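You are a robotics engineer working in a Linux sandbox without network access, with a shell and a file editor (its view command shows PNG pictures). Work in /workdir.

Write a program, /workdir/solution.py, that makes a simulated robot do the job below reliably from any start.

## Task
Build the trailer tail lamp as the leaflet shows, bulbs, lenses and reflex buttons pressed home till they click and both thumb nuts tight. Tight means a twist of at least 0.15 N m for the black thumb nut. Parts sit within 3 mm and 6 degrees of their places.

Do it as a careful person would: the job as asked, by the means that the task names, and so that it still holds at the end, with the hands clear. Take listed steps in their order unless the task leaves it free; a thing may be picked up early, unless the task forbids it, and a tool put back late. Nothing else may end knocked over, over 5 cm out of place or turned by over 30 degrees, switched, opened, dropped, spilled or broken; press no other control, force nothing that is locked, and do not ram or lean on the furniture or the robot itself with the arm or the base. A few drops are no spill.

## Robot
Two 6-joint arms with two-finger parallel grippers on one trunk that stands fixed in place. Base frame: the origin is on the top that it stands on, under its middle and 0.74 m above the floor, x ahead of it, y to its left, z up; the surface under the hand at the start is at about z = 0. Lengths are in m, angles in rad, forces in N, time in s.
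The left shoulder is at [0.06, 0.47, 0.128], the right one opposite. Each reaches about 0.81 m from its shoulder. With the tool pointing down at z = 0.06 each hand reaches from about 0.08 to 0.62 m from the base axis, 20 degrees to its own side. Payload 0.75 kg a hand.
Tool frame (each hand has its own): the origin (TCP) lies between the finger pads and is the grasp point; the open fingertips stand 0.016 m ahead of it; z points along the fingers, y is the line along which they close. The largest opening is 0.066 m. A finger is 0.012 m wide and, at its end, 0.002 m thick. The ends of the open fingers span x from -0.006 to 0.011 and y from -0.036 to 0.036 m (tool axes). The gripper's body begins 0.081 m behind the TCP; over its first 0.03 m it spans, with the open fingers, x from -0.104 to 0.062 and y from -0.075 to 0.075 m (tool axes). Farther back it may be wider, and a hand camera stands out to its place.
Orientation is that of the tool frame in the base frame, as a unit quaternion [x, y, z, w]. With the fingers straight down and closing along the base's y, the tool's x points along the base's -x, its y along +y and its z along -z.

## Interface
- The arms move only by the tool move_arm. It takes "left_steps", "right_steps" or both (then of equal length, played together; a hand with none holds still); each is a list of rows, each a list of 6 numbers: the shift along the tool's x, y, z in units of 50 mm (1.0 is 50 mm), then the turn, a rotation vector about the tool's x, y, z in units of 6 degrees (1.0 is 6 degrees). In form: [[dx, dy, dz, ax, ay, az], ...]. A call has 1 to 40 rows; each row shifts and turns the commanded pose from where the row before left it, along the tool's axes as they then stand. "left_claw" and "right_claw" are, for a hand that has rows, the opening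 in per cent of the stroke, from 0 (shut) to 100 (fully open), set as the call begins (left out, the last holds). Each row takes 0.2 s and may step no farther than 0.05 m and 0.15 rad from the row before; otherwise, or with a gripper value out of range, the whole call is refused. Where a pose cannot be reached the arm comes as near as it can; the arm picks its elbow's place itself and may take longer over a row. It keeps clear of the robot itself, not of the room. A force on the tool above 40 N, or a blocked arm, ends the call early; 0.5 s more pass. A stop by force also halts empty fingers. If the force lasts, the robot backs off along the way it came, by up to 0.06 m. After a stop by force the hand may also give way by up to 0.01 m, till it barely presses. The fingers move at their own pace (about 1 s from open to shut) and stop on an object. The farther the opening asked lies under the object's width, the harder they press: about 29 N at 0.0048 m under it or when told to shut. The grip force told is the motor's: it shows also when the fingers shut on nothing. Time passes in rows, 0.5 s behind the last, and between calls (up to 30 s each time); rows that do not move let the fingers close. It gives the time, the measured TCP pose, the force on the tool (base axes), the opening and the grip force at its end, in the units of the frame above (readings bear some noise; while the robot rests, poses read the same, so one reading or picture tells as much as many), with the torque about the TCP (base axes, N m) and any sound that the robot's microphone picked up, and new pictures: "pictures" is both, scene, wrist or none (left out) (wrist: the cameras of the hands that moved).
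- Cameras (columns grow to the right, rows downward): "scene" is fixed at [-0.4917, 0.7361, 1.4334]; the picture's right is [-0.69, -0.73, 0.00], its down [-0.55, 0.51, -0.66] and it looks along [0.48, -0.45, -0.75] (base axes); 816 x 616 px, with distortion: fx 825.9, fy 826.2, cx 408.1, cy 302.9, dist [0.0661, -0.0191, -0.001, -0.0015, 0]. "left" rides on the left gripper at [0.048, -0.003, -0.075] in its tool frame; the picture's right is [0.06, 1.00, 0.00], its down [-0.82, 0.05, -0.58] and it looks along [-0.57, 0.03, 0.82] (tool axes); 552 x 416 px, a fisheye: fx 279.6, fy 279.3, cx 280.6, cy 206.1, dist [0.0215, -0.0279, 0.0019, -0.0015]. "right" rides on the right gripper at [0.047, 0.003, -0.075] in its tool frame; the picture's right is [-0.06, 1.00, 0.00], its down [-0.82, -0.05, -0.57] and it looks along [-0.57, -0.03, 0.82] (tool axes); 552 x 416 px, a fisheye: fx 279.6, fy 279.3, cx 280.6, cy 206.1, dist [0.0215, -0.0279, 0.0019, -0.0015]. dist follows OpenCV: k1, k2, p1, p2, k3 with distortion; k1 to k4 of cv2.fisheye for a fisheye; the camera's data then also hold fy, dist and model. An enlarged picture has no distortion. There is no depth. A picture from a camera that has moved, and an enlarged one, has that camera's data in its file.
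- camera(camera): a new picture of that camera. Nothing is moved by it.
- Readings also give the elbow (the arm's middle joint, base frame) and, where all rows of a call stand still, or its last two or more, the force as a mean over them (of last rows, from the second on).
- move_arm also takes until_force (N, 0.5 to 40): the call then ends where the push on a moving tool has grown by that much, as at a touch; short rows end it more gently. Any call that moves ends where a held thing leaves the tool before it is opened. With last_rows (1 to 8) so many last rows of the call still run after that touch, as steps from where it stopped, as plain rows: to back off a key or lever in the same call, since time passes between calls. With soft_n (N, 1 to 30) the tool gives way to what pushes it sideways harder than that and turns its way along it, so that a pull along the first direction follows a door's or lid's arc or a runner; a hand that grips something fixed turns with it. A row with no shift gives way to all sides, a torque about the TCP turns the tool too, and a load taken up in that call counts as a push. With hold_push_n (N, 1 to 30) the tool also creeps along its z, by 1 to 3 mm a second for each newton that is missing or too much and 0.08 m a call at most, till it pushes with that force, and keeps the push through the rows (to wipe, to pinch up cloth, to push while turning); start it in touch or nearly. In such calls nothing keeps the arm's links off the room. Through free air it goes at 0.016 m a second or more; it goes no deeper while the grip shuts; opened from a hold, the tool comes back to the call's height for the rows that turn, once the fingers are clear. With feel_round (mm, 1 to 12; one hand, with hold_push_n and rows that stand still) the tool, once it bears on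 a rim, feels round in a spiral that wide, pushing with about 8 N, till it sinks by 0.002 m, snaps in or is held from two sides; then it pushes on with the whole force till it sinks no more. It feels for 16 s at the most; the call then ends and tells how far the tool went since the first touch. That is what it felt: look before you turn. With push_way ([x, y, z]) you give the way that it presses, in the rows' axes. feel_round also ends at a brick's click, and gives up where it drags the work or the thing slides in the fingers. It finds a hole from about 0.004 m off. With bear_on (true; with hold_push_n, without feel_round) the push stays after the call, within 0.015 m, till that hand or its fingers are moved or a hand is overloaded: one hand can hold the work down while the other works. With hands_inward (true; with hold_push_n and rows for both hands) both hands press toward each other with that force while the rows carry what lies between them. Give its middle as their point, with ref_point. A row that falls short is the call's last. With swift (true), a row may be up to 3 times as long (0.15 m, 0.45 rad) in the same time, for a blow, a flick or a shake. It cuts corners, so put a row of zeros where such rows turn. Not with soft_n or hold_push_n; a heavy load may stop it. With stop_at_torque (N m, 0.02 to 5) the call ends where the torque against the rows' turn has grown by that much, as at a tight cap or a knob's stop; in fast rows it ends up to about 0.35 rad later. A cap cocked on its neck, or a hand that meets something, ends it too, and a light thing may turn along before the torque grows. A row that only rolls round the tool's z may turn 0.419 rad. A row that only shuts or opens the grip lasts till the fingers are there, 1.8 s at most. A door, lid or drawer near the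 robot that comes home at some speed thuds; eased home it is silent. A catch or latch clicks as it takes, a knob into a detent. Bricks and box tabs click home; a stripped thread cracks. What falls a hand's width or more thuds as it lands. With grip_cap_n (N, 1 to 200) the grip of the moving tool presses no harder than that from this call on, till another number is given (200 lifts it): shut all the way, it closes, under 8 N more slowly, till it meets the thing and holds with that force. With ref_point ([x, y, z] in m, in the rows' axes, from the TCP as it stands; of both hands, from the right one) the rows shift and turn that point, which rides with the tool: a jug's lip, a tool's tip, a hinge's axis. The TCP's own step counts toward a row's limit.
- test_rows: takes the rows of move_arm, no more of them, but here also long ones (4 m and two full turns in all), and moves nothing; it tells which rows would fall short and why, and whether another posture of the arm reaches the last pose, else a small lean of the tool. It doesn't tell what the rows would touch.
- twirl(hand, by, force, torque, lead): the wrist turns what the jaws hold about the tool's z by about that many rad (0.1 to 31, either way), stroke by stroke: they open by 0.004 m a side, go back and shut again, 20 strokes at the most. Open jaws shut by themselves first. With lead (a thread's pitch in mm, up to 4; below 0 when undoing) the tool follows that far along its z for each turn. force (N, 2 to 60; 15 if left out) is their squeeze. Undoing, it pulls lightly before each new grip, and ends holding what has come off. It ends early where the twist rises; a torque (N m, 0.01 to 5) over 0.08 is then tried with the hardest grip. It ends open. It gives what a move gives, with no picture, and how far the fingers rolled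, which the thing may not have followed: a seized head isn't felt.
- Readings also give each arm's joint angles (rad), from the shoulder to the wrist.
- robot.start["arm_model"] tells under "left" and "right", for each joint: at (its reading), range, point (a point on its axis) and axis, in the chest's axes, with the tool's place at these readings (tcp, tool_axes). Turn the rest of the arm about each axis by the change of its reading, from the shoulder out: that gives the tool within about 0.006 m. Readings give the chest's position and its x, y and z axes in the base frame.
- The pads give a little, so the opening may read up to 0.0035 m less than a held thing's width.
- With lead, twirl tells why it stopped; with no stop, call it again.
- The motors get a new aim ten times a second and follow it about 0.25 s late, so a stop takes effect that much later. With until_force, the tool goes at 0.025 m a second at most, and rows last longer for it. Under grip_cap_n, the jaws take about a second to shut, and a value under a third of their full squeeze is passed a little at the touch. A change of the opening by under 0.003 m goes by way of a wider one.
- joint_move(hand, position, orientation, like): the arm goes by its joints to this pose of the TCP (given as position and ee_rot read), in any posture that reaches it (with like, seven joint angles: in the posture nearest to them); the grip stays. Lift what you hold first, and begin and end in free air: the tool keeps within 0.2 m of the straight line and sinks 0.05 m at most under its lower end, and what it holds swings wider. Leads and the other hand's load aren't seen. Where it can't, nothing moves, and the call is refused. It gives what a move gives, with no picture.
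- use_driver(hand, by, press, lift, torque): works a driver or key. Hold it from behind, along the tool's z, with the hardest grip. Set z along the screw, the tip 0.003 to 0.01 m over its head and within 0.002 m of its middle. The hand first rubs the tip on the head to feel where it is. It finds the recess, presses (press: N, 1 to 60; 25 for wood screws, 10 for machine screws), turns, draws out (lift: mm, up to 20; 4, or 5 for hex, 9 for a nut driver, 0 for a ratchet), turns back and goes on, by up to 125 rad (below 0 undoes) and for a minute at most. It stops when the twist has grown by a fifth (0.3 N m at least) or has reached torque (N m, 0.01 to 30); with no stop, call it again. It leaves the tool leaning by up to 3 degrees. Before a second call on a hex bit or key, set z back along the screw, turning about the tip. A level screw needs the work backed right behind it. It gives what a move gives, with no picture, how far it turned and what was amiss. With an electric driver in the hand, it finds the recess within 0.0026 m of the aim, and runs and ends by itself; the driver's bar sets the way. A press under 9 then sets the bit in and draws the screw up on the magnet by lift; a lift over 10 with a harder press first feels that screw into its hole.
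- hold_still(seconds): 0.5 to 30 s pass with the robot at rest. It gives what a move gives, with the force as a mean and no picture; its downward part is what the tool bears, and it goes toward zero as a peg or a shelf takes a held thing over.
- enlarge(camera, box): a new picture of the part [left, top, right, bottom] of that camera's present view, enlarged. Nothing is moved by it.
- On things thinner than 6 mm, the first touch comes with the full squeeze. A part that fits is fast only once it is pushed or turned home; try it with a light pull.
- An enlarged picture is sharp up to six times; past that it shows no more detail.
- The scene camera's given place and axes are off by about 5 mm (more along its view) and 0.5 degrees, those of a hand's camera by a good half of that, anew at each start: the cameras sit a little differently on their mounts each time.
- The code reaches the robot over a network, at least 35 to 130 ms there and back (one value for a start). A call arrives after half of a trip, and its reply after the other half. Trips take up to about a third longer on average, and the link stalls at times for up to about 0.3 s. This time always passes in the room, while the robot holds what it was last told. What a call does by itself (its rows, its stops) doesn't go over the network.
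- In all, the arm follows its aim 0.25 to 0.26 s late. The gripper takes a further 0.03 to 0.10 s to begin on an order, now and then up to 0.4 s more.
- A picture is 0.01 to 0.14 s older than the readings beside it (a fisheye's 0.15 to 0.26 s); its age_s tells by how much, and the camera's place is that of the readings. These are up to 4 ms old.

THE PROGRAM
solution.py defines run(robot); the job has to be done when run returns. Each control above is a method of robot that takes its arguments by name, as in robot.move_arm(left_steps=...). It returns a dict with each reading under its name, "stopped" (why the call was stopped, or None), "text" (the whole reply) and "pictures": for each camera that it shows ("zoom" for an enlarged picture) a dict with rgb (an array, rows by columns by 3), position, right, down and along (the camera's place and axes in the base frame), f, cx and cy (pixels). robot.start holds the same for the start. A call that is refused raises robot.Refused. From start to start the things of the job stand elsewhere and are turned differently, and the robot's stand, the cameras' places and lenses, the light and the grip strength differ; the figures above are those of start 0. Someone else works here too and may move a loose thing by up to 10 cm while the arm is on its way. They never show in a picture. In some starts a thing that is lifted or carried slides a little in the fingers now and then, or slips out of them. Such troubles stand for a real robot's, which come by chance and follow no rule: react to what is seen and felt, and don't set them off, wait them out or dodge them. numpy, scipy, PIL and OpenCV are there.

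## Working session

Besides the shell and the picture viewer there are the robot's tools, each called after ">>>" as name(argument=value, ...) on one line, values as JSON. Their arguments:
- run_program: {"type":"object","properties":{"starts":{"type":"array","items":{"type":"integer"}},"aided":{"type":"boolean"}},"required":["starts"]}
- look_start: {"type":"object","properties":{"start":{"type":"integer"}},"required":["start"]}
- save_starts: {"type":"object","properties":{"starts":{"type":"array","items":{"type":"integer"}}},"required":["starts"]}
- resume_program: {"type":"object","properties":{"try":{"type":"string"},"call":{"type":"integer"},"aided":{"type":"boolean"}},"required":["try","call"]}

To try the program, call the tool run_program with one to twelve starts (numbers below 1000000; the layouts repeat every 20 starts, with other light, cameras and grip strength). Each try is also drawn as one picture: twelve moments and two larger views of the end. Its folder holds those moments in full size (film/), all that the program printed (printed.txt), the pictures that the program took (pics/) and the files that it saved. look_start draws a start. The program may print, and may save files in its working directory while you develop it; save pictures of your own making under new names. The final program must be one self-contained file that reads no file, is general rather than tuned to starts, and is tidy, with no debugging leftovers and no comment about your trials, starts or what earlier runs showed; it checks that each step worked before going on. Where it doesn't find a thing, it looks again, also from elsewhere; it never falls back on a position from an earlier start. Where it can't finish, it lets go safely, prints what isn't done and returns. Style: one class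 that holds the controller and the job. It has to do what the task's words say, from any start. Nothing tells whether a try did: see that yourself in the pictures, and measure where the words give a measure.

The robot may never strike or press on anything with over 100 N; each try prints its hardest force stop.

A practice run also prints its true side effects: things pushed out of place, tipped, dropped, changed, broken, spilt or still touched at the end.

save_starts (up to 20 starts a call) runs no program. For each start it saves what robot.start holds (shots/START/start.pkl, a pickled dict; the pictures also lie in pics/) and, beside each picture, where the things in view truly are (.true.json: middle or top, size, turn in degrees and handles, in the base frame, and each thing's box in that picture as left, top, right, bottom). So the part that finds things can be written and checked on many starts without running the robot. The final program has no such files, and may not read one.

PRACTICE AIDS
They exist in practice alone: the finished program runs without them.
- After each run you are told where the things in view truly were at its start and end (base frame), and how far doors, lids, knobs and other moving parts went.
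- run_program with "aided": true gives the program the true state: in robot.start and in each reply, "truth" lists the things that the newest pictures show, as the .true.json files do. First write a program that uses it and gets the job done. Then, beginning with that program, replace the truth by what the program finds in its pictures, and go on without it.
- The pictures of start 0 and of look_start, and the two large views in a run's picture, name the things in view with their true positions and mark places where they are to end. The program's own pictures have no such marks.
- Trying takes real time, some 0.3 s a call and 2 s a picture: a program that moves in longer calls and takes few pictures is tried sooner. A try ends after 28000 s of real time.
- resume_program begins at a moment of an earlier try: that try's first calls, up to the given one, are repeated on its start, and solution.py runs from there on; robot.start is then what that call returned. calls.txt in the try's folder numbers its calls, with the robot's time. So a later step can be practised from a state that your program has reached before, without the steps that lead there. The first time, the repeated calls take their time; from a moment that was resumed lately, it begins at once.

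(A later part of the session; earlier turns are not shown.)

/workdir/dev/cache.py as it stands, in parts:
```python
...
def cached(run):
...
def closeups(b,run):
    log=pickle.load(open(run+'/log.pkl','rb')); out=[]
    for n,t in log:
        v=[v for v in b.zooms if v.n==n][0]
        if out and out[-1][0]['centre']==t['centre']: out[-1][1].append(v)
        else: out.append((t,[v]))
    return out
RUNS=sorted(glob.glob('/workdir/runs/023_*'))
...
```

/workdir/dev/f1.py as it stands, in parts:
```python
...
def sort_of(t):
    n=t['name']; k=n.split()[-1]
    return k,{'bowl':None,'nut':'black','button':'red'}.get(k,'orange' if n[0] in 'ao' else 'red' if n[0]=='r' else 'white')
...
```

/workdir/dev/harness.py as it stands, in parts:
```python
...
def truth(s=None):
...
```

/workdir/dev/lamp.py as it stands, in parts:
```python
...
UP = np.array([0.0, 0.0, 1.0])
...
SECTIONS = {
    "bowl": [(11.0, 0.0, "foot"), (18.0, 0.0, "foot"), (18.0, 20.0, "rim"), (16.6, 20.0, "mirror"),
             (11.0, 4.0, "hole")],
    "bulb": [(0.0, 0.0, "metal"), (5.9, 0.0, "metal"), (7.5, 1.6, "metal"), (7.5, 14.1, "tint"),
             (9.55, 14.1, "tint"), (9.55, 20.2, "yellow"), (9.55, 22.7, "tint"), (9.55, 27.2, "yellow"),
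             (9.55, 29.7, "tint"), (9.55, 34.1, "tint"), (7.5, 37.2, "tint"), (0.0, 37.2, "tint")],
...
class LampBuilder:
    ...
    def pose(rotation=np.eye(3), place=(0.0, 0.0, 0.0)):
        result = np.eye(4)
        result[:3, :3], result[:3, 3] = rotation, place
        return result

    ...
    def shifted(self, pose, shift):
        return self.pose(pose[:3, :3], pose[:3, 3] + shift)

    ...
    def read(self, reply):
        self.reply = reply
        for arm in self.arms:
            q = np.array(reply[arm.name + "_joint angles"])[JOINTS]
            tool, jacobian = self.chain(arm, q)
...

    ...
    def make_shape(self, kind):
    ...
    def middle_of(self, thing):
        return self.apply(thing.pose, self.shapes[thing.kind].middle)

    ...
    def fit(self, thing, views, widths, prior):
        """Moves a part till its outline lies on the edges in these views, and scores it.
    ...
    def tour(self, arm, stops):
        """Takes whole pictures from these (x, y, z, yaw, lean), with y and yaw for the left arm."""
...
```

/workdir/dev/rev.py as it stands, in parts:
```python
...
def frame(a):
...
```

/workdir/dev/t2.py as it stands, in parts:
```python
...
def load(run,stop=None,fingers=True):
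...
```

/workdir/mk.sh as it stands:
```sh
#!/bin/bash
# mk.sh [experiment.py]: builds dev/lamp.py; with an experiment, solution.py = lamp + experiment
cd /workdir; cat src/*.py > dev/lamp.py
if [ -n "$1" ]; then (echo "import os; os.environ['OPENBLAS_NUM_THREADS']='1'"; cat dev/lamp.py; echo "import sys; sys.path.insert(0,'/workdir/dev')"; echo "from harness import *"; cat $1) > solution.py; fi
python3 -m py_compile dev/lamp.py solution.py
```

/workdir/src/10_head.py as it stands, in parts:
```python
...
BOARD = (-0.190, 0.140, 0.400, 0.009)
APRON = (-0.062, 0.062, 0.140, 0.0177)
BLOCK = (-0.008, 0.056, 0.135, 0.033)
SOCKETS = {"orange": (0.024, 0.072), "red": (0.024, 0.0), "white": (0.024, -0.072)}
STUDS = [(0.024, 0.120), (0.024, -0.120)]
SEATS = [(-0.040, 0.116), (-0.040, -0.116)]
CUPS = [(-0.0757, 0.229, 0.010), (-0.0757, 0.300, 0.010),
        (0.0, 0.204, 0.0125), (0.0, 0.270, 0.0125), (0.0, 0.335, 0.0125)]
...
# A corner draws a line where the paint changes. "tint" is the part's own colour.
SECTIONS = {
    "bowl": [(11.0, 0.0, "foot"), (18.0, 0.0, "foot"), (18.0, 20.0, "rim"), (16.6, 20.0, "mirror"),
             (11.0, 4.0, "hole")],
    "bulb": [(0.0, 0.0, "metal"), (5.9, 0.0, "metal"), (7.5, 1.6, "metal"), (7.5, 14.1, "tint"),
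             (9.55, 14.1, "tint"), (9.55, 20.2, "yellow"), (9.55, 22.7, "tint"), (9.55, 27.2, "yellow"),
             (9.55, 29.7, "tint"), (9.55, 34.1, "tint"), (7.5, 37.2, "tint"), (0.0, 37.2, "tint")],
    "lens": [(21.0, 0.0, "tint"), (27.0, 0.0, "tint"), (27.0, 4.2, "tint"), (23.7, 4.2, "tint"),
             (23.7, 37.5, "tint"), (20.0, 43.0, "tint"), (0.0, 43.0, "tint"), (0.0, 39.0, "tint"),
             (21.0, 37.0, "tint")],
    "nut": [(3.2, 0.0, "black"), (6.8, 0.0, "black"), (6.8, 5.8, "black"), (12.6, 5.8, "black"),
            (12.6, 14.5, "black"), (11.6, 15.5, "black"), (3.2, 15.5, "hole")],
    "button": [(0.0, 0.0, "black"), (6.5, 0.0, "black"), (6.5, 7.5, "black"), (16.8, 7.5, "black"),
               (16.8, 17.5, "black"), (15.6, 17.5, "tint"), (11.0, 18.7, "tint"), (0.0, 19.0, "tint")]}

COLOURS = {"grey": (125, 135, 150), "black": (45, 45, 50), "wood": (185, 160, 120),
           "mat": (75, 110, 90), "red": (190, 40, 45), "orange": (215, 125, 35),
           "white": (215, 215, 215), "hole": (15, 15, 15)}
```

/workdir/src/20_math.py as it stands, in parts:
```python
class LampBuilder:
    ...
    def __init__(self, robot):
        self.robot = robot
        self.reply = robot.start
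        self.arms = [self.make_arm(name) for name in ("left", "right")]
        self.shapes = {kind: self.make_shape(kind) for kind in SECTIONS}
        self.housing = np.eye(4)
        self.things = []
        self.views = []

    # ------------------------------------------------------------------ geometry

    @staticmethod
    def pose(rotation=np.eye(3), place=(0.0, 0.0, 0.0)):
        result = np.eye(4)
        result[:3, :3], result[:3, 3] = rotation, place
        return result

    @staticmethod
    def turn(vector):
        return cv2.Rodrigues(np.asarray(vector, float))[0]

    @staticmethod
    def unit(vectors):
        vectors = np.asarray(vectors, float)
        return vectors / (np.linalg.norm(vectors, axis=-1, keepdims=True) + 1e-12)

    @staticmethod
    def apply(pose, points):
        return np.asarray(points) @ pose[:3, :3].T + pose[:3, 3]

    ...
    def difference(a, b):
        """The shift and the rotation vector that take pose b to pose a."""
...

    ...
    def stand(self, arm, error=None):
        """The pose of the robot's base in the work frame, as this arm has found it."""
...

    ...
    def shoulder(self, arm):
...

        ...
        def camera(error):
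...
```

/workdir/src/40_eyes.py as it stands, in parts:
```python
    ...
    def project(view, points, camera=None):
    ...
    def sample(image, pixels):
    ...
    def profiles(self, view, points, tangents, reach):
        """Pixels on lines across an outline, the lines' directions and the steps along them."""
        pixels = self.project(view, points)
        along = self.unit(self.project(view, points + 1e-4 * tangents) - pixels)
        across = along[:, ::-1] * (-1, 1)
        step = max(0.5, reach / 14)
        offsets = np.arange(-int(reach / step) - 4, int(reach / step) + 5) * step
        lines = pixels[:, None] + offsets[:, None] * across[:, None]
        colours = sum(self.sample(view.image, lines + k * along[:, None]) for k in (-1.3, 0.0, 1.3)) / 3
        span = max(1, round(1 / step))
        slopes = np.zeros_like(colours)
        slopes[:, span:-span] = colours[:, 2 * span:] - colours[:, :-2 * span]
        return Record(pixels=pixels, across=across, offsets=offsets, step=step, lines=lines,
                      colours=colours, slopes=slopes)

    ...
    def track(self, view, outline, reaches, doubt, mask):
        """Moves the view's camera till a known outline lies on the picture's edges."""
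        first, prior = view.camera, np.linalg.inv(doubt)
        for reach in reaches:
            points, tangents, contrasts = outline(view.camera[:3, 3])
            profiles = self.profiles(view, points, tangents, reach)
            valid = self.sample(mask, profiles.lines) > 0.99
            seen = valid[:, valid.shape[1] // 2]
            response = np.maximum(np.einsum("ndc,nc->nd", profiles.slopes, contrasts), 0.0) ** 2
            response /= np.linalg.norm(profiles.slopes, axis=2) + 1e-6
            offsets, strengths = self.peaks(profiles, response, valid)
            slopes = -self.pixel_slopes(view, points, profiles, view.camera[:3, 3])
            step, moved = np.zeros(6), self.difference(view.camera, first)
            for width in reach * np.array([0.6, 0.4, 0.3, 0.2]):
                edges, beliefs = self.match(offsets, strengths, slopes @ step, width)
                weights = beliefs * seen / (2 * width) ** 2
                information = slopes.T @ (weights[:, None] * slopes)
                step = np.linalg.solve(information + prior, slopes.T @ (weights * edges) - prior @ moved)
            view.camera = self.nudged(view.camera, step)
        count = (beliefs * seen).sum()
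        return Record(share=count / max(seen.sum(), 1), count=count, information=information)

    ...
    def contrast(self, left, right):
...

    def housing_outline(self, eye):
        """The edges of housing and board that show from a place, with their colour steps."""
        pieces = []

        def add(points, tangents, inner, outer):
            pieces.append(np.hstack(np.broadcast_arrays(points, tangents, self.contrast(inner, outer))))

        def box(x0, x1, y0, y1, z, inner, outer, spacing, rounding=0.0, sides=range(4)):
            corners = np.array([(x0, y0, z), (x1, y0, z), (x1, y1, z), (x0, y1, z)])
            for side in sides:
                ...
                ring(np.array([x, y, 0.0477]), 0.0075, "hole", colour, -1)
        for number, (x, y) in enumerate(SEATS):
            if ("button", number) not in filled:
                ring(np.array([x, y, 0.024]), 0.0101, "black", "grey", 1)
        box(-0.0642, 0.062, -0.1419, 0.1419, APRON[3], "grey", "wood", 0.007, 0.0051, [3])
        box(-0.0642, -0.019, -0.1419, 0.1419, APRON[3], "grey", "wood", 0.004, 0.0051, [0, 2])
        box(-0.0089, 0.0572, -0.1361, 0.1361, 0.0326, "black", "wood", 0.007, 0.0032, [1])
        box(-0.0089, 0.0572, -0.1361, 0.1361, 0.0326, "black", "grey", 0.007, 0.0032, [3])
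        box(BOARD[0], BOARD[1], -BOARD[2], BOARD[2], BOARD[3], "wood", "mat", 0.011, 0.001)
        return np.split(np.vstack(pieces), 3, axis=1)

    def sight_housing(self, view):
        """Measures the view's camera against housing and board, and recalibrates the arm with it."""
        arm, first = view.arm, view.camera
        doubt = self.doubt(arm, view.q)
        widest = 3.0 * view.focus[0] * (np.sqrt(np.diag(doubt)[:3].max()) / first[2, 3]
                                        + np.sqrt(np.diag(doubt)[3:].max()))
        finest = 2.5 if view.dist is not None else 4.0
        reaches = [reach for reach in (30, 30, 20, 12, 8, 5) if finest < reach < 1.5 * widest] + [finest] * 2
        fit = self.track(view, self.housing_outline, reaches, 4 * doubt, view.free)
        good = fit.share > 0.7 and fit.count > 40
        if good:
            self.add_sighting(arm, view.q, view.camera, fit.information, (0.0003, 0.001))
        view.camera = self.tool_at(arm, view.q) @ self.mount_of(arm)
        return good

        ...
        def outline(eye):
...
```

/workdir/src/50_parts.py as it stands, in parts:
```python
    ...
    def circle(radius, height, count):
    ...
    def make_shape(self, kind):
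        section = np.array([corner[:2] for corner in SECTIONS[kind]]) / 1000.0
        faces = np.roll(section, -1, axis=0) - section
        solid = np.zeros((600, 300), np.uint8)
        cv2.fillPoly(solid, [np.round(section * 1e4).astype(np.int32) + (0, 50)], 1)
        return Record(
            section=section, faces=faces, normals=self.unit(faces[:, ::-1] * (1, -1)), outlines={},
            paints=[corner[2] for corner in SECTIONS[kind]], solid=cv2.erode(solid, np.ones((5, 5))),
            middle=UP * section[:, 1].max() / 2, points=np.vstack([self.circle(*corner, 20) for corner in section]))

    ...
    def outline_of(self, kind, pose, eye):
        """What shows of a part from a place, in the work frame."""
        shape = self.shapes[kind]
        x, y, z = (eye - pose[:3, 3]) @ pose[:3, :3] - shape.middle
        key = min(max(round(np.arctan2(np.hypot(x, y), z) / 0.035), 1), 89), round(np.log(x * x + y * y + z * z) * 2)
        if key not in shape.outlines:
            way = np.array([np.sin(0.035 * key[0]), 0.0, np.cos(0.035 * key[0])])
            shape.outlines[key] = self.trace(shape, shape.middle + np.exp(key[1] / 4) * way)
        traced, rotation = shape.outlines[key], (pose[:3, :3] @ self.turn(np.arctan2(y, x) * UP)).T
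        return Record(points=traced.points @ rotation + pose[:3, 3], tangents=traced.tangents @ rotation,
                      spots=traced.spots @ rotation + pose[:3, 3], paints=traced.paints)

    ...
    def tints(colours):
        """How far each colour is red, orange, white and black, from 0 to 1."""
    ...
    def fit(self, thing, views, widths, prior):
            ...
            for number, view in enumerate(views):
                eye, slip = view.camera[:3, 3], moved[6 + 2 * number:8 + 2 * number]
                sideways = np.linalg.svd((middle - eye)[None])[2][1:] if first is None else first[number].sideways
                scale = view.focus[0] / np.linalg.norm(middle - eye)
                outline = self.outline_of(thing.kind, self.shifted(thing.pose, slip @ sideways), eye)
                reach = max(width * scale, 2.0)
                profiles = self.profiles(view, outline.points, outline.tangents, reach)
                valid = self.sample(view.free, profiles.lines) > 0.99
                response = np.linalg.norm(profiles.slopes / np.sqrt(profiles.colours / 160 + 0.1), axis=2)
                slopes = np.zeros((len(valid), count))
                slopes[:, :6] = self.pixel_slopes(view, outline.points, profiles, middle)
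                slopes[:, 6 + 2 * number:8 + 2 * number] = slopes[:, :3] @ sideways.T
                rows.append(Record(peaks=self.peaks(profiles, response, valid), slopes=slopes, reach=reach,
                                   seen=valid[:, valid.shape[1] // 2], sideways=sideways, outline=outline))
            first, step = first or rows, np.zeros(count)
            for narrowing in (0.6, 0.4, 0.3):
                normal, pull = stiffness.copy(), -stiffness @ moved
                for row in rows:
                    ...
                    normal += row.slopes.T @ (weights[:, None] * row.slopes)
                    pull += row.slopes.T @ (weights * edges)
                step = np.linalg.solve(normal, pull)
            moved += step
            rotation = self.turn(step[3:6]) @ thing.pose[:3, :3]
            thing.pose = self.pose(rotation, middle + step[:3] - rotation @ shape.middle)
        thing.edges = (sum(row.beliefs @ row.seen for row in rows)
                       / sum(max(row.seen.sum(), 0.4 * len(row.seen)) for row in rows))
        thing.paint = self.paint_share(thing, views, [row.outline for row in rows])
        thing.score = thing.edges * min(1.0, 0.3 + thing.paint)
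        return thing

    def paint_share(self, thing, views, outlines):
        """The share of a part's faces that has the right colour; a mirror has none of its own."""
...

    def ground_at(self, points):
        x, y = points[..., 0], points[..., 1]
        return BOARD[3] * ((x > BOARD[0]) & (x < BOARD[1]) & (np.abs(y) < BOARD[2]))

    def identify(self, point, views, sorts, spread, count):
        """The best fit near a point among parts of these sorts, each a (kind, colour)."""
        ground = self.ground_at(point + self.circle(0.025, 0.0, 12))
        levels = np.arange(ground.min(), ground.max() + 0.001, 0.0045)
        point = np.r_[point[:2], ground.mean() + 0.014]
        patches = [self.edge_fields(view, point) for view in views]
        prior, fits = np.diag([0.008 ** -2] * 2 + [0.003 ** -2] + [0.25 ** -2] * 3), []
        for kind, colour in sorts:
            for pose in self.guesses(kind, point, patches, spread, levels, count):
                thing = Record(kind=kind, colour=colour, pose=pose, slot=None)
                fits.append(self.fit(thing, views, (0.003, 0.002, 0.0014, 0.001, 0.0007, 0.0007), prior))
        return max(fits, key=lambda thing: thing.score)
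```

View /workdir/pics/m.png

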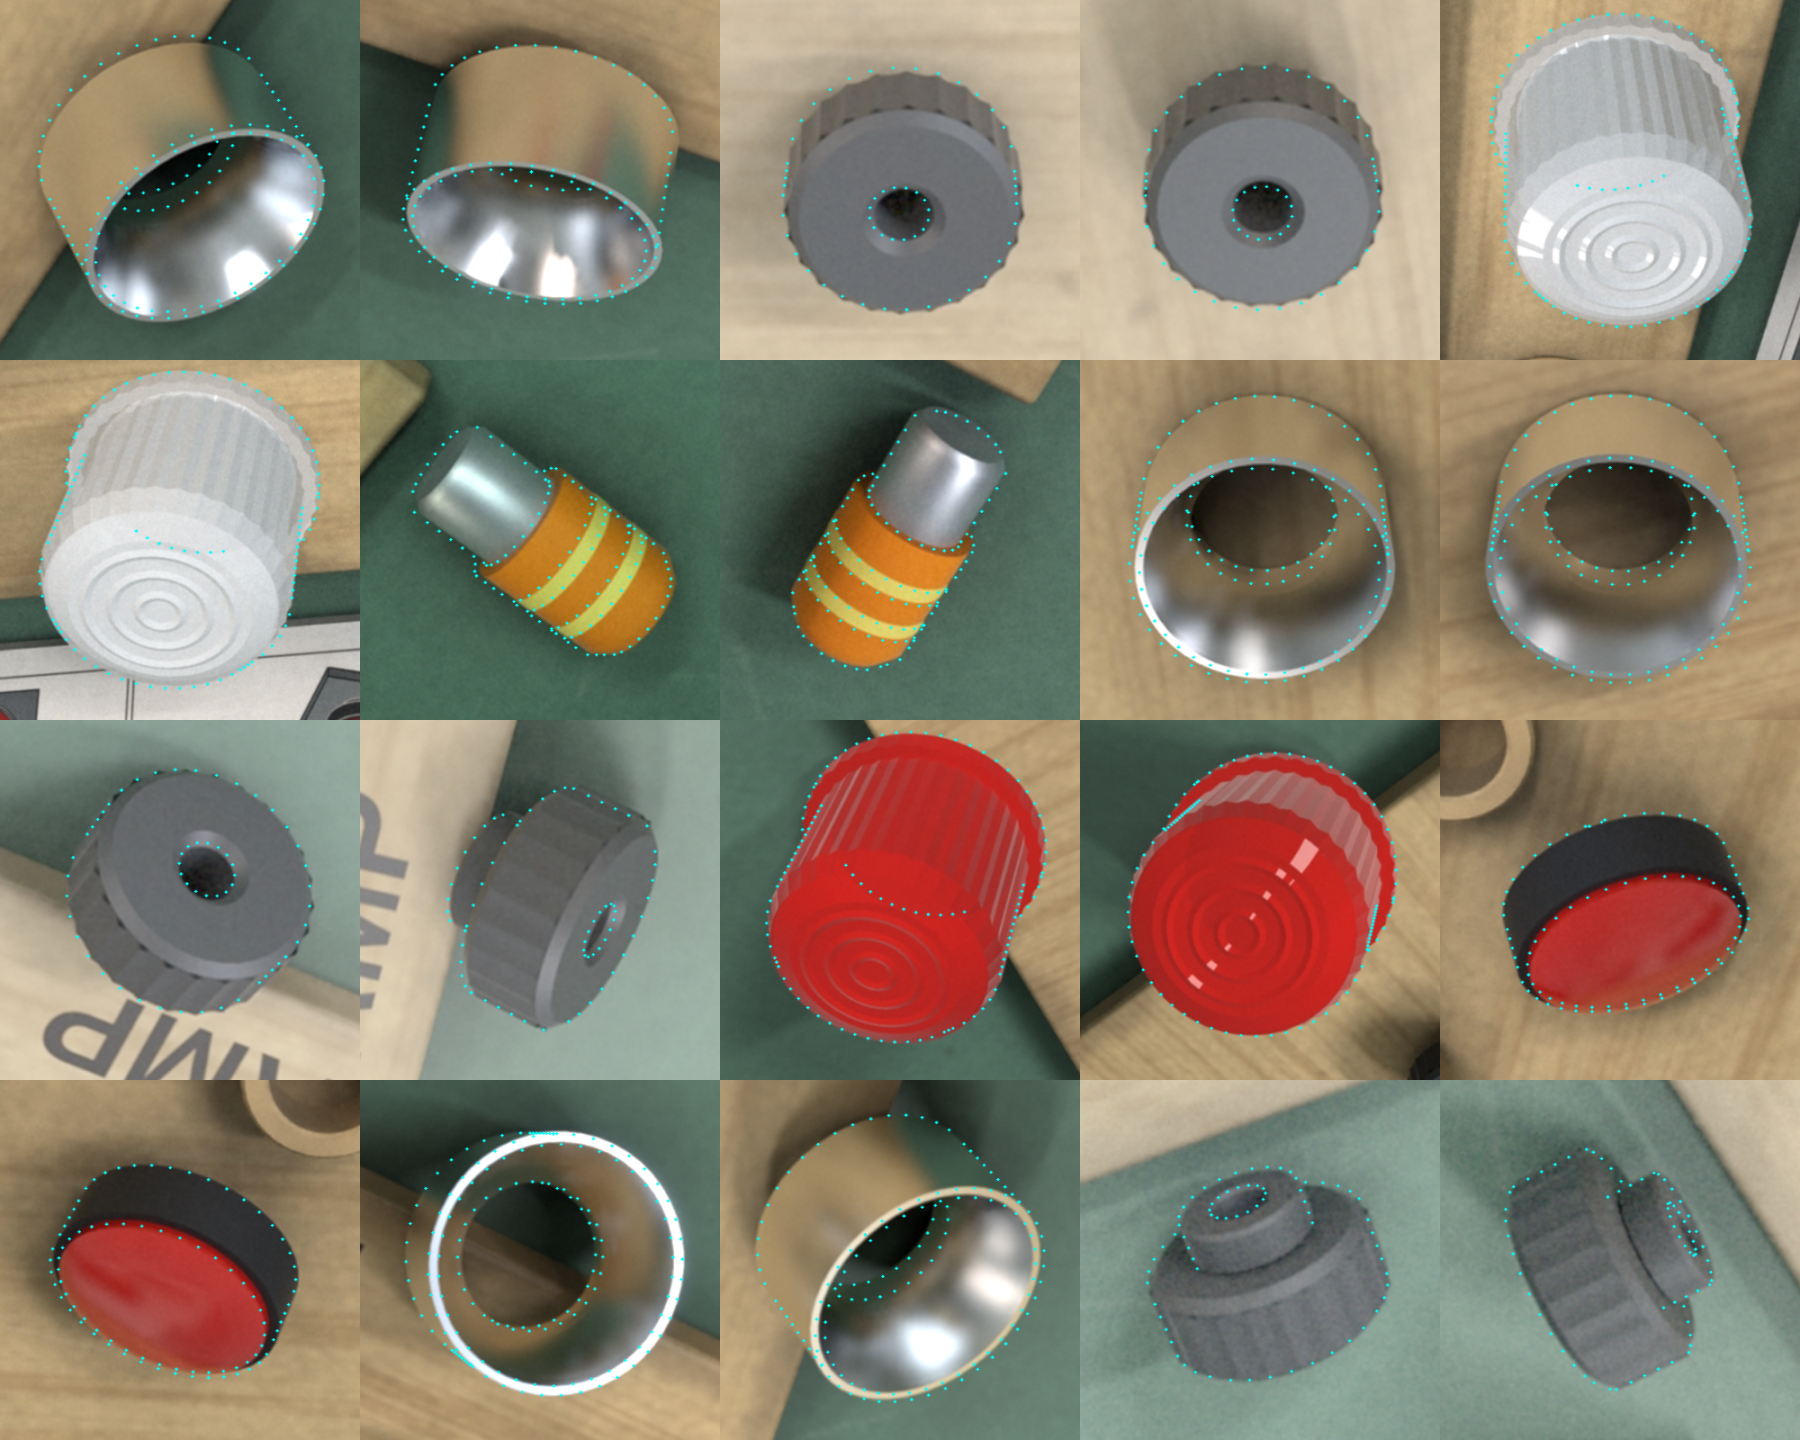

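```bash
cd /workdir && cat > dev/f3.py <<'EOF'
from f1 import *
import lamp
out=pickle.load(open('dev/fits.pkl','rb')); data={k:[] for k in SECTIONS}
for r in RUNS:
    b=cached(r)
    for (t,vs),(_,_,th) in zip(closeups(b,r),[o for o in out if o[0]==r]):
        for v in vs: v.rgb=v.inside=None
        if len(data[th.kind])<14 or t['tilt']>10: data[th.kind].append((t,vs,th))
F={'bowl':(lambda a,f,R,r,h:[(a,0,'foot'),(f,0,'foot'),(R,20,'rim'),(r,20,'mirror'),(a,h,'mirror')],[11,17.8,18,16.9,1.5]),
 'lens':(lambda f,fh,r0,r1,h,rt:[(0,0,'tint'),(f,0,'tint'),(f,fh,'tint'),(r0,fh,'tint'),(r1,h,'tint'),(rt,43,'tint'),(0,43,'tint')],[27,4.2,23.7,23.7,37.5,20]),
 'nut':(lambda a,bo,bh,R,c,rt,hc:[(a,0,'black'),(bo,0,'black'),(bo,bh,'black'),(R,bh,'black'),(R,c,'black'),(rt,15.5,'black'),(a+hc,15.5,'black'),(a,15.5-hc,'hole')],[3.0,6.8,5.8,12.6,14.2,11.4,1.0]),
 'button':(lambda h0,R,h1,r,h2,h3:[(0,0,'black'),(6.5,0,'black'),(6.5,h0,'black'),(R,h0,'black'),(R,h1,'black'),(r,h2,'tint'),(11,h3,'tint'),(0,19,'tint')],[7.5,16.8,17,15.6,17.5,18.7])}
def score(k,p):
    lamp.SECTIONS[k]=F[k][0](*p); b.shapes[k]=b.make_shape(k); s=[];e=[]
    for t,vs,th in data[k]:
        u=Record(**th.__dict__); u.pose=b.shifted(u.pose,(t['c'][2]+0.0004-b.middle_of(u)[2])*UP)
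        b.fit(u,vs,(0.001,0.0006,0.0004),np.diag([0.003**-2]*2+[0.0005**-2]+[0.1**-2]*3)); s.append(u.edges); e.append(((b.middle_of(u)[2]-t['c'][2])*1000,np.degrees(np.arccos(u.pose[2,2]))-t['tilt']))
    return np.mean(s),np.mean(e,0),np.std(e,0)
for k in sys.argv[1:]:
    p=np.array(F[k][1],float); best=score(k,p); print(k,p,best)
    for d in (0.4,0.2,0.1):
        for i in range(len(p)):
            for sg in (1,-1):
                n=0
                while n<4:
                    q=p.copy(); q[i]+=sg*d; s=score(k,q)
                    if s[0]>best[0]+0.001: best,p=s,q; n+=1
                    else: break
                if n: break
    print(k,p,best)
EOF
export OPENBLAS_NUM_THREADS=1; (python3 dev/f3.py bowl button & python3 dev/f3.py lens nut; wait)
```

```text
bowl [11.  17.8 18.  16.9  1.5] (np.float64(0.8797956373324715), array([1.14, 0.12]), array([0.42, 0.52]))
bowl [11.2 17.8 18.  16.9  1.3] (np.float64(0.8913015827620859), array([ 1.17, -0.  ]), array([0.39, 0.39]))
button [ 7.5 16.8 17.  15.6 17.5 18.7] (np.float64(0.9366723495317409), array([1.02, 0.9 ]), array([0.3 , 0.85]))
button [ 7.1 17.  16.  15.6 17.5 18.7] (np.float64(0.9621107518380175), array([0.24, 0.14]), array([0.33, 0.24]))
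lens [27.   4.2 23.7 23.7 37.5 20. ] (np.float64(0.7771084412859255), array([0.93, 0.18]), array([0.44, 0.45]))
lens [26.6  3.6 24.  23.5 37.5 20.6] (np.float64(0.883239650896041), array([1.09, 0.12]), array([0.38, 0.35]))
nut [ 3.   6.8  5.8 12.6 14.2 11.4  1. ] (np.float64(0.9175422473981869), array([1.3 , 0.79]), array([0.18, 0.65]))
nut [ 3.1  6.8  6.3 12.8 14.  11.4  1. ] (np.float64(0.9513049906376597), array([0.91, 0.36]), array([0.2 , 0.48]))
```

```bash
cd /workdir && python3 - <<'EOF'
s=open('src/10_head.py').read()
a=s.index('SECTIONS = {'); z=s.index('COLOURS = {')
s=s[:a]+'''SECTIONS = {
    "bowl": [(11.2, 0.0, "foot"), (17.8, 0.0, "foot"), (18.0, 20.0, "rim"), (16.9, 20.0, "mirror"),
             (11.2, 1.3, "mirror")],
    "bulb": [(0.0, 0.0, "metal"), (5.9, 0.0, "metal"), (7.5, 1.6, "metal"), (7.5, 14.1, "tint"),
             (9.55, 14.1, "tint"), (9.55, 20.2, "yellow"), (9.55, 22.7, "tint"), (9.55, 27.2, "yellow"),
             (9.55, 29.7, "tint"), (9.55, 34.1, "tint"), (7.5, 37.2, "tint"), (0.0, 37.2, "tint")],
    "lens": [(0.0, 0.0, "tint"), (26.6, 0.0, "tint"), (26.6, 3.6, "tint"), (24.0, 3.6, "tint"),
             (23.5, 37.5, "tint"), (20.6, 43.0, "tint"), (0.0, 43.0, "tint")],
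    "nut": [(3.1, 0.0, "black"), (6.8, 0.0, "black"), (6.8, 6.3, "black"), (12.8, 6.3, "black"),
            (12.8, 14.0, "black"), (11.4, 15.5, "black"), (4.1, 15.5, "black"), (3.1, 14.5, "hole")],
    "button": [(0.0, 0.0, "black"), (6.5, 0.0, "black"), (6.5, 7.1, "black"), (17.0, 7.1, "black"),
               (17.0, 16.0, "black"), (15.6, 17.5, "tint"), (11.0, 18.7, "tint"), (0.0, 19.0, "tint")]}
SORTS = ([("bowl", None), ("nut", "black"), ("button", "red")]
         + [(kind, colour) for kind in ("bulb", "lens") for colour in SOCKETS])

CELL, CORNER, CELLS = 0.002, np.array([-0.30, -0.62]), (340, 620)  # the grid of the maps

'''+s[z:]
open('src/10_head.py','w').write(s)

s=open('src/50_parts.py').read()
s=s.replace('''        return Record(
            section=section, faces=faces,''','''        rings = [corner + share * face for corner, face in zip(section, faces)
                 for share in np.arange(0.0, 1.0, 0.006 / max(face[1], 0.006))]
        return Record(
            section=section, faces=faces,''').replace("[self.circle(*corner, 20) for corner in section]","[self.circle(*ring, 20) for ring in rings]")
s=s.replace('''        """What shows of a part from a place, in the work frame."""
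        shape = self.shapes[kind]
''','''        """What shows of a thing from a place, in the work frame."""
        shape = self.shapes[kind]
        if kind not in SECTIONS:
            points, tangents, contrasts = shape.outline((eye - pose[:3, 3]) @ pose[:3, :3])
            return Record(points=self.apply(pose, points), tangents=tangents @ pose[:3, :3].T, contrasts=contrasts)
''').replace("paints=traced.paints)","paints=traced.paints, contrasts=None)")
s=s.replace('''                response = np.linalg.norm(profiles.slopes / np.sqrt(profiles.colours / 160 + 0.1), axis=2)
''','''                response = self.response(profiles, outline.contrasts)
''')
s=s.replace("thing.paint = self.paint_share(thing, views, [row.outline for row in rows])","thing.paint = self.paint_share(thing, views, [row.outline for row in rows]) if thing.kind in SECTIONS else 1.0")
a=s.index("    def ground_at(");z=s.index("    def identify(")
s=s[:a]+s[z:]
s=s.replace('''        ground = self.ground_at(point + self.circle(0.025, 0.0, 12))
        levels = np.arange(ground.min(), ground.max() + 0.001, 0.0045)
        point = np.r_[point[:2], ground.mean() + 0.014]
''','''        ground = self.height(self.relief([]), point + np.vstack([self.circle(r, 0.0, 12) for r in (0.008, 0.022)]))
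        levels = np.arange(ground.min(), min(ground.max(), 0.05) + 0.001, 0.0045)
        levels = levels if len(levels) else np.zeros(1)
        point = np.r_[point[:2], levels.mean() + 0.014]
''')
open('src/50_parts.py','w').write(s)

s=open('src/40_eyes.py').read()
s=s.replace('''            response = np.maximum(np.einsum("ndc,nc->nd", profiles.slopes, contrasts), 0.0) ** 2
            response /= np.linalg.norm(profiles.slopes, axis=2) + 1e-6
            offsets, strengths = self.peaks(profiles, response, valid)
''','''            offsets, strengths = self.peaks(profiles, self.response(profiles, contrasts), valid)
''')
s=s.replace('''    @staticmethod
    def peaks(''','''    @staticmethod
    def response(profiles, contrasts):
        """The strength of the colour steps along each line: of the expected ones, or of any."""
        if contrasts is None:
            return np.linalg.norm(profiles.slopes / np.sqrt(profiles.colours / 160 + 0.1), axis=2)
        along = np.maximum(np.einsum("ndc,nc->nd", profiles.slopes, contrasts), 0.0)
        return along ** 2 / (np.linalg.norm(profiles.slopes, axis=2) + 1e-6)

    @staticmethod
    def peaks(''')
s=s.replace('''    def housing_outline(self, eye):
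        """The edges of housing and board that show from a place, with their colour steps."""''','''    def housing_outline(self, eye, board=False):
        """The edges of the housing that show from a place, with their colour steps."""''')
s=s.replace('''        box(BOARD[0], BOARD[1], -BOARD[2], BOARD[2], BOARD[3], "wood", "mat", 0.011, 0.001)
''','''        if board:
            box(BOARD[0], BOARD[1], -BOARD[2], BOARD[2], BOARD[3], "wood", "mat", 0.011, 0.001)
''')
s=s.replace("self.track(view, self.housing_outline, reaches,","self.track(view, lambda eye: self.housing_outline(eye, True), reaches,")
s=s.replace('''    def sight_housing(self, view):''','''    def bezel_outline(self, eye):
        """The edges of the bezel's upper face; each is given with the way out of the metal."""
        pieces = []

        def arc(y, radius, outward, keep):
            out = self.circle(1.0, 0.0, 2 * int(4 + 700 * radius))
            points = radius * out + (0.0, y, 0.004)
            pieces.append(np.hstack([points, outward * out])[keep(points)])

        for y in (-0.072, 0.0, 0.072):
            arc(y, 0.030, 1, lambda points: np.abs(points[:, 0]) > 0.014)
            arc(y, 0.0248, -1, lambda points: points[:, 2] > 0)
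        for side in (1, -1):
            arc(0.12 * side, 0.0125, 1, lambda points: np.abs(points[:, 1]) > 0.12)
            arc(0.12 * side, 0.0036, -1, lambda points: points[:, 2] > 0)
            for y in (0.031, 0.036, 0.041, 0.103, 0.109, 0.115):
                pieces.append([(0.0125 * x, y * side, 0.004, x, 0.0, 0.0) for x in (1, -1)])
        points, out = np.split(np.vstack(pieces), 2, axis=1)
        wall = ((self.unit(eye - points) * out).sum(axis=1) > 0.15) & (np.abs(points[:, 1]) < 0.11)
        return np.vstack([points, points[wall] - 0.004 * UP]), np.cross(UP, np.vstack([out, out[wall]])), None

    def leaflet_outline(self, eye):
        """The lower edge of the leaflet and the lower ends of its sides."""
        corners = np.array([(0.06 * LEAFLET[2], -LEAFLET[1], 0.06), (0.0, -LEAFLET[1], 0.0),
                            (0.0, LEAFLET[1], 0.0), (0.06 * LEAFLET[2], LEAFLET[1], 0.06)])
        pieces = [np.hstack(np.broadcast_arrays(np.linspace(a, b, count)[1:-1], self.unit(a - b),
                                                self.contrast("white", "mat")))
                  for a, b, count in zip(corners, corners[1:], (12, 50, 12))]
        return np.split(np.vstack(pieces), 3, axis=1)

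    def sight_housing(self, view):''')
open('src/40_eyes.py','w').write(s)

s=open('src/10_head.py').read()
s=s.replace("CUPS = ","LEAFLET = (0.162, 0.217, 0.76)  # its foot's x, half its width, and how far it leans back per metre\nCUPS = ")
open('src/10_head.py','w').write(s)
s=open('src/20_math.py').read()
s=s.replace("        self.housing = np.eye(4)\n",'''        for kind in ("housing", "bezel", "leaflet"):
            self.shapes[kind] = Record(outline=getattr(self, kind + "_outline"), middle=np.zeros(3))
        self.housing = Record(kind="housing", pose=np.eye(4))
        self.leaflet = Record(kind="leaflet", pose=self.pose(place=(LEAFLET[0], 0.0, 0.0)))
''')
open('src/20_math.py','w').write(s)
EOF
cat > src/60_world.py <<'EOF'

    # ------------------------------------------------------------------ maps of the table

    @staticmethod
    def block(x0, x1, y0, y1, top, foot=0.0):
        return np.array(list(itertools.product((x0, x1), (y0, y1), (foot, top))))

    def drum(self, x, y, radius, top, foot=0.0):
        return np.vstack([self.circle(radius, z, 20) for z in (foot, top)]) + (x, y, 0.0)

    def solids(self, thing):
        """A thing as a few clouds of points, each standing for its convex hull."""
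        if thing.kind == "housing":
            clouds = [self.block(x0, x1, -half, half, top) for x0, x1, half, top in (APRON, BLOCK)]
            clouds += [self.drum(*place, *size) for place in SOCKETS.values()
                       for size in ((0.021, 0.039), (0.0103, 0.048))]
            clouds += [self.drum(*place, 0.003, 0.055) for place in STUDS]
            clouds += [self.drum(*place, 0.0101, 0.024) for place in SEATS]
        elif thing.kind == "bezel":
            clouds = [self.drum(0.0, y, 0.030, 0.004) for y in (-0.072, 0.0, 0.072)]
            clouds += [self.block(-0.0125, 0.0125, y, y + 0.038, 0.004) for y in np.arange(-0.133, 0.1, 0.038)]
        else:
            clouds = [self.shapes[thing.kind].points]
        return [self.apply(thing.pose, cloud) for cloud in clouds]

    def relief(self, things, board=BOARD[3]):
        """A map of the heights of the table with its fixtures and these things."""
        clouds = [self.drum(*cup, 0.021) for cup in CUPS]
        clouds += [self.block(-0.147, -0.103, y - 0.005, y + 0.005, 0.021) for y in (-0.036, 0.036)]
        clouds += [self.drum(*self.stand(self.arms[0])[:2, 3], 0.05, 0.3)]
        clouds += [self.drum(*self.shoulder(arm)[:2] - (0.06, 0.0), 0.11, 0.15) for arm in self.arms]
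        clouds += [cloud for thing in [self.housing] + things for cloud in self.solids(thing)]
        layers = [(board, self.block(BOARD[0], BOARD[1], -BOARD[2], BOARD[2], 0.0))]
        for cloud in clouds:
            levels = np.arange(cloud[:, 2].max(), cloud[:, 2].min(), -0.006)[:9]
            layers += [(level, cloud[cloud[:, 2] > level - 0.0061]) for level in levels]
        relief = np.zeros(CELLS, np.float32)
        for level, cloud in sorted(layers, key=lambda layer: layer[0]):
            hull = cv2.convexHull(np.round((cloud[:, :2] - CORNER) / CELL).astype(np.int32)[:, ::-1].copy())
            cv2.fillConvexPoly(relief, hull, float(level))
        x, y, _ = np.moveaxis(self.apply(np.linalg.inv(self.leaflet.pose), self.grid(0.0)), -1, 0)
        return np.maximum(relief, np.clip(x / LEAFLET[2], 0.0, 0.27) * (np.abs(y) < LEAFLET[1] + 0.004), dtype="f")

    @staticmethod
    def grid(height):
        x, y = (corner + CELL * np.arange(count) for corner, count in zip(CORNER, CELLS))
        return np.stack(np.broadcast_arrays(x[:, None], y, height), -1)

    @staticmethod
    def height(relief, points):
        cells = np.clip(np.round((points[..., :2] - CORNER) / CELL).astype(int), 0, np.subtract(CELLS, 1))
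        return relief[cells[..., 0], cells[..., 1]]

    @staticmethod
    def widened(relief, margin):
        size = 2 * round(margin / CELL) + 1
        return cv2.dilate(relief, cv2.getStructuringElement(cv2.MORPH_ELLIPSE, (size, size)))

    def clutter(self, things):
        """A map of the heights of all that is known to show edges: things, lettering, the board's rim."""
        board = (self.height(self.relief([]), self.grid(0.0)) > 0.005).astype(np.float32)
        plain = self.relief(things, 0.0)
        rim = (self.widened(board, 0.002) + self.widened(-board, 0.002)) * 0.011
        x, y, _ = np.moveaxis(self.grid(0.0), -1, 0)
        lettering = 0.011 * (x > -0.188) * (x < -0.168) * (np.abs(y) < 0.05)
        return self.widened(np.maximum(np.maximum(plain, rim), lettering, dtype="f"), 0.002)

    def chart(self, views, clutter):
        """Maps of how red, orange, white, black and rich in edges the table is, beside the clutter."""
        level, sums, total = 0.022, 0.0, 1e-9
        grid = self.grid(level)
        for view in views:
            eye, hidden = view.camera[:3, 3], np.zeros(CELLS, bool)
            for z in np.r_[0.002:0.06:0.004, 0.06:eye[2] - 0.02:0.012]:
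                scale = (eye[2] - z) / (eye[2] - level)
                shift = (eye[:2] - CORNER) / CELL * (1 - scale)
                warp = np.array([(scale, 0.0, shift[1]), (0.0, scale, shift[0])])
                hidden |= cv2.warpAffine(clutter, warp, CELLS[::-1], flags=cv2.WARP_INVERSE_MAP) > z
            tones = 25 * np.sqrt(view.image + 16)
            slope = np.sqrt(sum(cv2.Sobel(tones, -1, k, 1 - k) ** 2 for k in (0, 1)).sum(axis=2)) / 8
            layers = np.dstack(list(self.tints(view.image).values()) + [np.clip(slope / 6 - 0.7, 0, 1)])
            pixels = self.project(view, grid)
            free = self.sample(cv2.erode(view.free, np.ones((5, 5))), pixels) > 0.99
            weight = free * ((eye[2] - level) / np.linalg.norm(grid - eye, axis=2)) ** 8 * np.where(hidden, 0.0, 1.0)
            sums = sums + weight[..., None] * self.sample(cv2.GaussianBlur(layers, (0, 0), 0.8), pixels)
            total = total + weight + 0.2 * free * hidden * ((eye[2] - level) / np.linalg.norm(grid - eye, axis=2)) ** 8
        maps = (sums / (total[..., None] + 0.005)).astype(np.float32)
        return dict(zip(("red", "orange", "white", "black", "edges"), np.moveaxis(maps, -1, 0)))

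    def best_views(self, views, point, count):
        """The views that show the surroundings of a point best."""
        def worth(view):
            ring = np.vstack([self.circle(0.02, z, 8) for z in (-0.01, 0.015)]) + point
            way = view.camera[:3, 3] - point
            return self.sample(view.free, self.project(view, ring)[None]).mean() ** 3 * way[2] / (way @ way) ** 1.5
        ranked = sorted(views, key=worth, reverse=True)
        return [view for view in ranked[:count] if worth(view) >= 0.2 * worth(ranked[0])]

    def find_parts(self, views, clutter, sorts=SORTS):
        """Adds the round parts that these views show and that are not known yet."""
        maps, leads = self.chart(views, clutter), []
        for name, plan in maps.items():
            plan = maps[name] = cv2.GaussianBlur(plan, (0, 0), 4.5 if name == "edges" else 3.0)
            tops = (plan == self.widened(plan, 0.016)) & (plan > 0.1)
            leads += [(strength + (name != "edges"), point) for strength, point in zip(plan[tops], self.grid(0.02)[tops])]
        tried = []
        for _, point in sorted(leads, key=lambda lead: -lead[0]):
            if any(self.covers(thing, point) for thing in self.things) or any(
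                    np.linalg.norm(point - other) < 0.008 for other in tried):
                continue
            tried.append(point)
            near = point + np.vstack([self.circle(radius, 0.0, 8) for radius in (0.005, 0.018)])
            likely = [(kind, colour) for kind, colour in sorts
                      if colour is None or self.height(maps[colour], near).max() > 0.04]
            if likely:
                thing = self.identify(point, self.best_views(views, point, 3), likely, 0.014, 4)
                self.log.append((point, _, thing))
                if thing.score > 0.6 and not any(self.covers(other, self.middle_of(thing)) for other in self.things):
                    self.things.append(thing)

    def covers(self, thing, point):
        return thing.kind in SECTIONS and (np.linalg.norm((point - self.middle_of(thing))[:2])
                                           < self.shapes[thing.kind].section[:, 0].max() + 0.009)

    def find_bezel(self, views):
        """The bezel, wherever these views show it, or None."""
        clutter = self.clutter([thing for thing in self.things if thing.slot and thing.kind == "lens"])
        edges, best = self.chart(views, clutter)["edges"], (0.0, None)
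        points = self.bezel_outline(UP)[0]
        for yaw in np.radians(np.arange(-90, 90, 3)):
            rotation, template = self.turn(yaw * UP), np.zeros((141, 141), np.float32)
            template[tuple((np.round(points @ rotation.T / CELL).astype(int)[:, :2] + 70).T)] = 1.0
            scores = cv2.filter2D(edges, -1, template - cv2.GaussianBlur(template, (0, 0), 3.0))
            _, score, _, (column, row) = cv2.minMaxLoc(scores)
            if score > best[0]:
                best = score, self.pose(rotation, self.grid(0.0)[row, column])
        if best[1] is None:
            return None
        views = self.best_views(views, best[1][:3, 3], 4)
        prior = np.diag([0.01 ** -2] * 3 + [0.1 ** -2] * 3)
        fits = [self.fit(Record(kind="bezel", colour=None, slot=None, pose=self.shifted(best[1], z * UP)),
                         views, (0.006, 0.004, 0.003, 0.002, 0.001, 0.001), prior) for z in (0.009, 0.021, 0.037)]
        thing = max(fits, key=lambda fit: fit.score)
        return thing if thing.score > 0.6 else None

    def take_stock(self):
        """Finds the leaflet, the bezel and the round parts in the pictures of the first tour."""
        flat = np.diag([0.01 ** -2] * 2 + [1e9] * 3 + [0.04 ** -2])
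        self.fit(self.leaflet, self.views, (0.015, 0.01, 0.005, 0.003, 0.002), flat)
        self.things += filter(None, [self.find_bezel(self.views)])
        self.find_parts(self.views, self.clutter(self.things))
EOF
./mk.sh; cat > dev/f4.py <<'EOF'
from f1 import *
ims=[]
for r in (RUNS if len(sys.argv)<2 else [r for r in glob.glob('/workdir/runs/*') if any(r.endswith(a) for a in sys.argv[1:])]):
    b=cached(r); b.zooms=b.all=None; b.log=[]; t0=time.time(); b.take_stock(); T=truth(r)
    print(r[-12:],'%.0fs'%(time.time()-t0),'leaflet',b.difference(b.leaflet.pose,np.eye(4))*1000,'%.2f'%b.leaflet.score,'leads',len(b.log))
    left=list(b.things); sc=[]
    for t in T:
        k=t['name'].split()[-1]
        if k=='bezel': th=[x for x in left if x.kind=='bezel']; print('  bezel',[(b.difference(x.pose,b.pose(place=t['c']-0.002*UP))*1000,round(x.score,2)) for x in th]); left=[x for x in left if x.kind!='bezel']
        if k not in SECTIONS: continue
        m=[x for x in left if x.kind in SECTIONS and np.linalg.norm(b.middle_of(x)-t['c'])<0.012]
        if not m: print('  MISSED',t['name'],t['c']*1000,t['tilt'],[(p*1000,round(s,2),x.kind,round(x.score,2)) for p,s,x in b.log if np.linalg.norm(p-t['c'])<0.04]); continue
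        x=m[0]; left=[y for y in left if y is not x]; tilt=np.degrees(np.arccos(x.pose[2,2])); sc.append(x.score)
        if (x.kind,x.colour)!=sort_of(t) or abs(tilt-t['tilt'])>12 or np.abs(b.middle_of(x)-t['c']).max()>0.004: print('  off',t['name'],x.kind,x.colour,t['tilt'],round(tilt),(b.middle_of(x)-t['c'])*1000,round(x.score,2))
    print('  scores',np.sort(sc)[:5],'rejected',np.sort([x.score for p,s,x in b.log if not any(x is y for y in b.things)])[::-1][:5])
    for x in left: print('  FALSE',x.kind,x.colour,b.middle_of(x)*1000,round(x.score,2))
    if len(ims)<2:
        m=b.chart(b.views,b.clutter([x for x in b.things if x.kind=='bezel'])); im=np.dstack([m['red']+m['orange']+m['white']+0.5*m['edges'],m['orange']*0.6+m['white']+0.5*m['edges'],m['white']+m['black']+0.5*m['edges']])
        ims.append(np.hstack([np.clip(im*255,0,255).astype(np.uint8),cv2.applyColorMap(np.clip(b.relief(b.things)*4000,0,255).astype(np.uint8),cv2.COLORMAP_JET)]))
cv2.imwrite('pics/m.png',cv2.resize(np.vstack(ims)[:,:,::-1],None,fx=1.4,fy=1.4))
EOF
export OPENBLAS_NUM_THREADS=1; python3 dev/f4.py start21 start32
```

```text
/023_start21 78s leaflet [172.67  -4.23   0.02  -0.    -0.    -1.17] 0.67 leads 126
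  bezel [(array([-0.13,  0.19,  1.4 , -1.48,  3.7 ,  0.38]), np.float64(0.91))]
  off orange bulb bulb orange 0 14 [2.81 0.22 0.75] 0.87
  scores [0.84 0.87 0.87 0.89 0.89] rejected [0.73 0.7  0.59 0.59 0.58]
  FALSE bowl None [-271.69 -279.2    21.45] 0.61
  FALSE lens white [ 172.89 -632.46   34.16] 0.74
  FALSE lens white [  70.51 -633.62   33.41] 0.76
  FALSE bowl None [-238.22 -315.28   18.67] 0.63
  FALSE lens white [ 79.57 625.94  38.65] 0.67
  FALSE bowl None [ 179.32 -147.95   26.81] 0.64
  FALSE nut black [-242.35 -412.24   12.98] 0.88
  FALSE bowl None [152.56 610.42  15.04] 0.61
  FALSE bowl None [151.77 110.65  10.71] 0.77
  FALSE bowl None [144.79 -18.04  18.16] 0.71
  FALSE bowl None [145.99  21.28  17.03] 0.72
  FALSE lens white [ -63.28 -639.85   30.53] 0.6
  FALSE bowl None [  9.56 632.29  19.38] 0.73
  FALSE bowl None [ 139.2  -599.08   17.18] 0.74
  FALSE lens white [181.68 188.57  25.57] 0.62
  FALSE bowl None [-66.24 632.71  18.81] 0.78
  FALSE bowl None [171.11 632.11  18.71] 0.74
  FALSE bowl None [ 225.66 -597.47   18.26] 0.7
  FALSE lens white [-114.23  631.18   32.78] 0.74
  FALSE bowl None [  13.8  -632.22   19.57] 0.63
  FALSE bowl None [-124.14 -629.41   19.51] 0.86
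  FALSE bowl None [-91.34  40.65  34.58] 0.65
  FALSE bowl None [ 146.3  -110.89   16.96] 0.62
  FALSE bowl None [56.61 38.5  53.39] 0.6
  FALSE bowl None [  3.7  268.87  19.94] 0.67
  FALSE bowl None [-74.11 295.74  38.52] 0.6
  FALSE bowl None [-70.19  -7.8   25.42] 0.61
  FALSE bowl None [-179.47  296.53   17.22] 0.71
  FALSE bowl None [-179.82  -74.32   16.92] 0.67
  FALSE bowl None [-179.87 -285.2    20.73] 0.75
  FALSE bowl None [-179.89   92.41   18.47] 0.68
/023_start32 75s leaflet [169.09  -6.58   0.02   0.     0.   -32.33] 0.69 leads 124
  bezel [(array([-0.19,  0.22,  1.4 ,  1.14,  5.72,  0.63]), np.float64(0.91))]
  off orange bulb bulb orange 0 12 [ 3.35 -0.41 -1.36] 0.9
  off red bulb bulb red 0 2 [ 0.16  0.16 -4.5 ] 0.9
  scores [0.84 0.86 0.87 0.88 0.9 ] rejected [0.67 0.61 0.6  0.59 0.59]
  FALSE bowl None [-75.06 608.4   17.97] 0.61
  FALSE bowl None [-311.53 -268.46   19.67] 0.66
  FALSE lens white [ 80.15 627.3   37.6 ] 0.69
  FALSE bowl None [ 128.57 -600.57   17.14] 0.7
  FALSE bowl None [ 238.13 -599.93   17.33] 0.66
  FALSE bowl None [  24.62 -605.7    19.41] 0.7
  FALSE lens white [127.48 631.93  34.34] 0.66
  FALSE bowl None [ 160.42 -629.45   19.64] 0.74
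  FALSE bowl None [148.34 -94.03  16.39] 0.68
  FALSE bowl None [  74.48 -630.22   19.57] 0.72
  FALSE bowl None [ 21.77 633.48  19.03] 0.71
  FALSE bowl None [151.35 136.87  12.05] 0.68
  FALSE bowl None [140.92 -12.42  24.08] 0.77
  FALSE bowl None [-117.88 -598.98   17.53] 0.7
  FALSE lens white [-126.38  630.07   34.81] 0.78
  FALSE bowl None [139.08  30.55  23.78] 0.71
  FALSE bowl None [-227.92 -323.71   23.53] 0.61
  FALSE bowl None [-93.01  37.76  29.41] 0.64
  FALSE bowl None [-57.84 204.18  30.55] 0.71
  FALSE bowl None [ -3.75 202.38  19.57] 0.61
  FALSE bowl None [-76.34 297.15  37.47] 0.61
  FALSE bowl None [-39.38 372.48  15.08] 0.61
  FALSE bowl None [-246.81 -358.6    19.11] 0.65
  FALSE bowl None [-180.04  274.98   16.98] 0.72
  FALSE bowl None [-180.09 -284.62   16.3 ] 0.72
```

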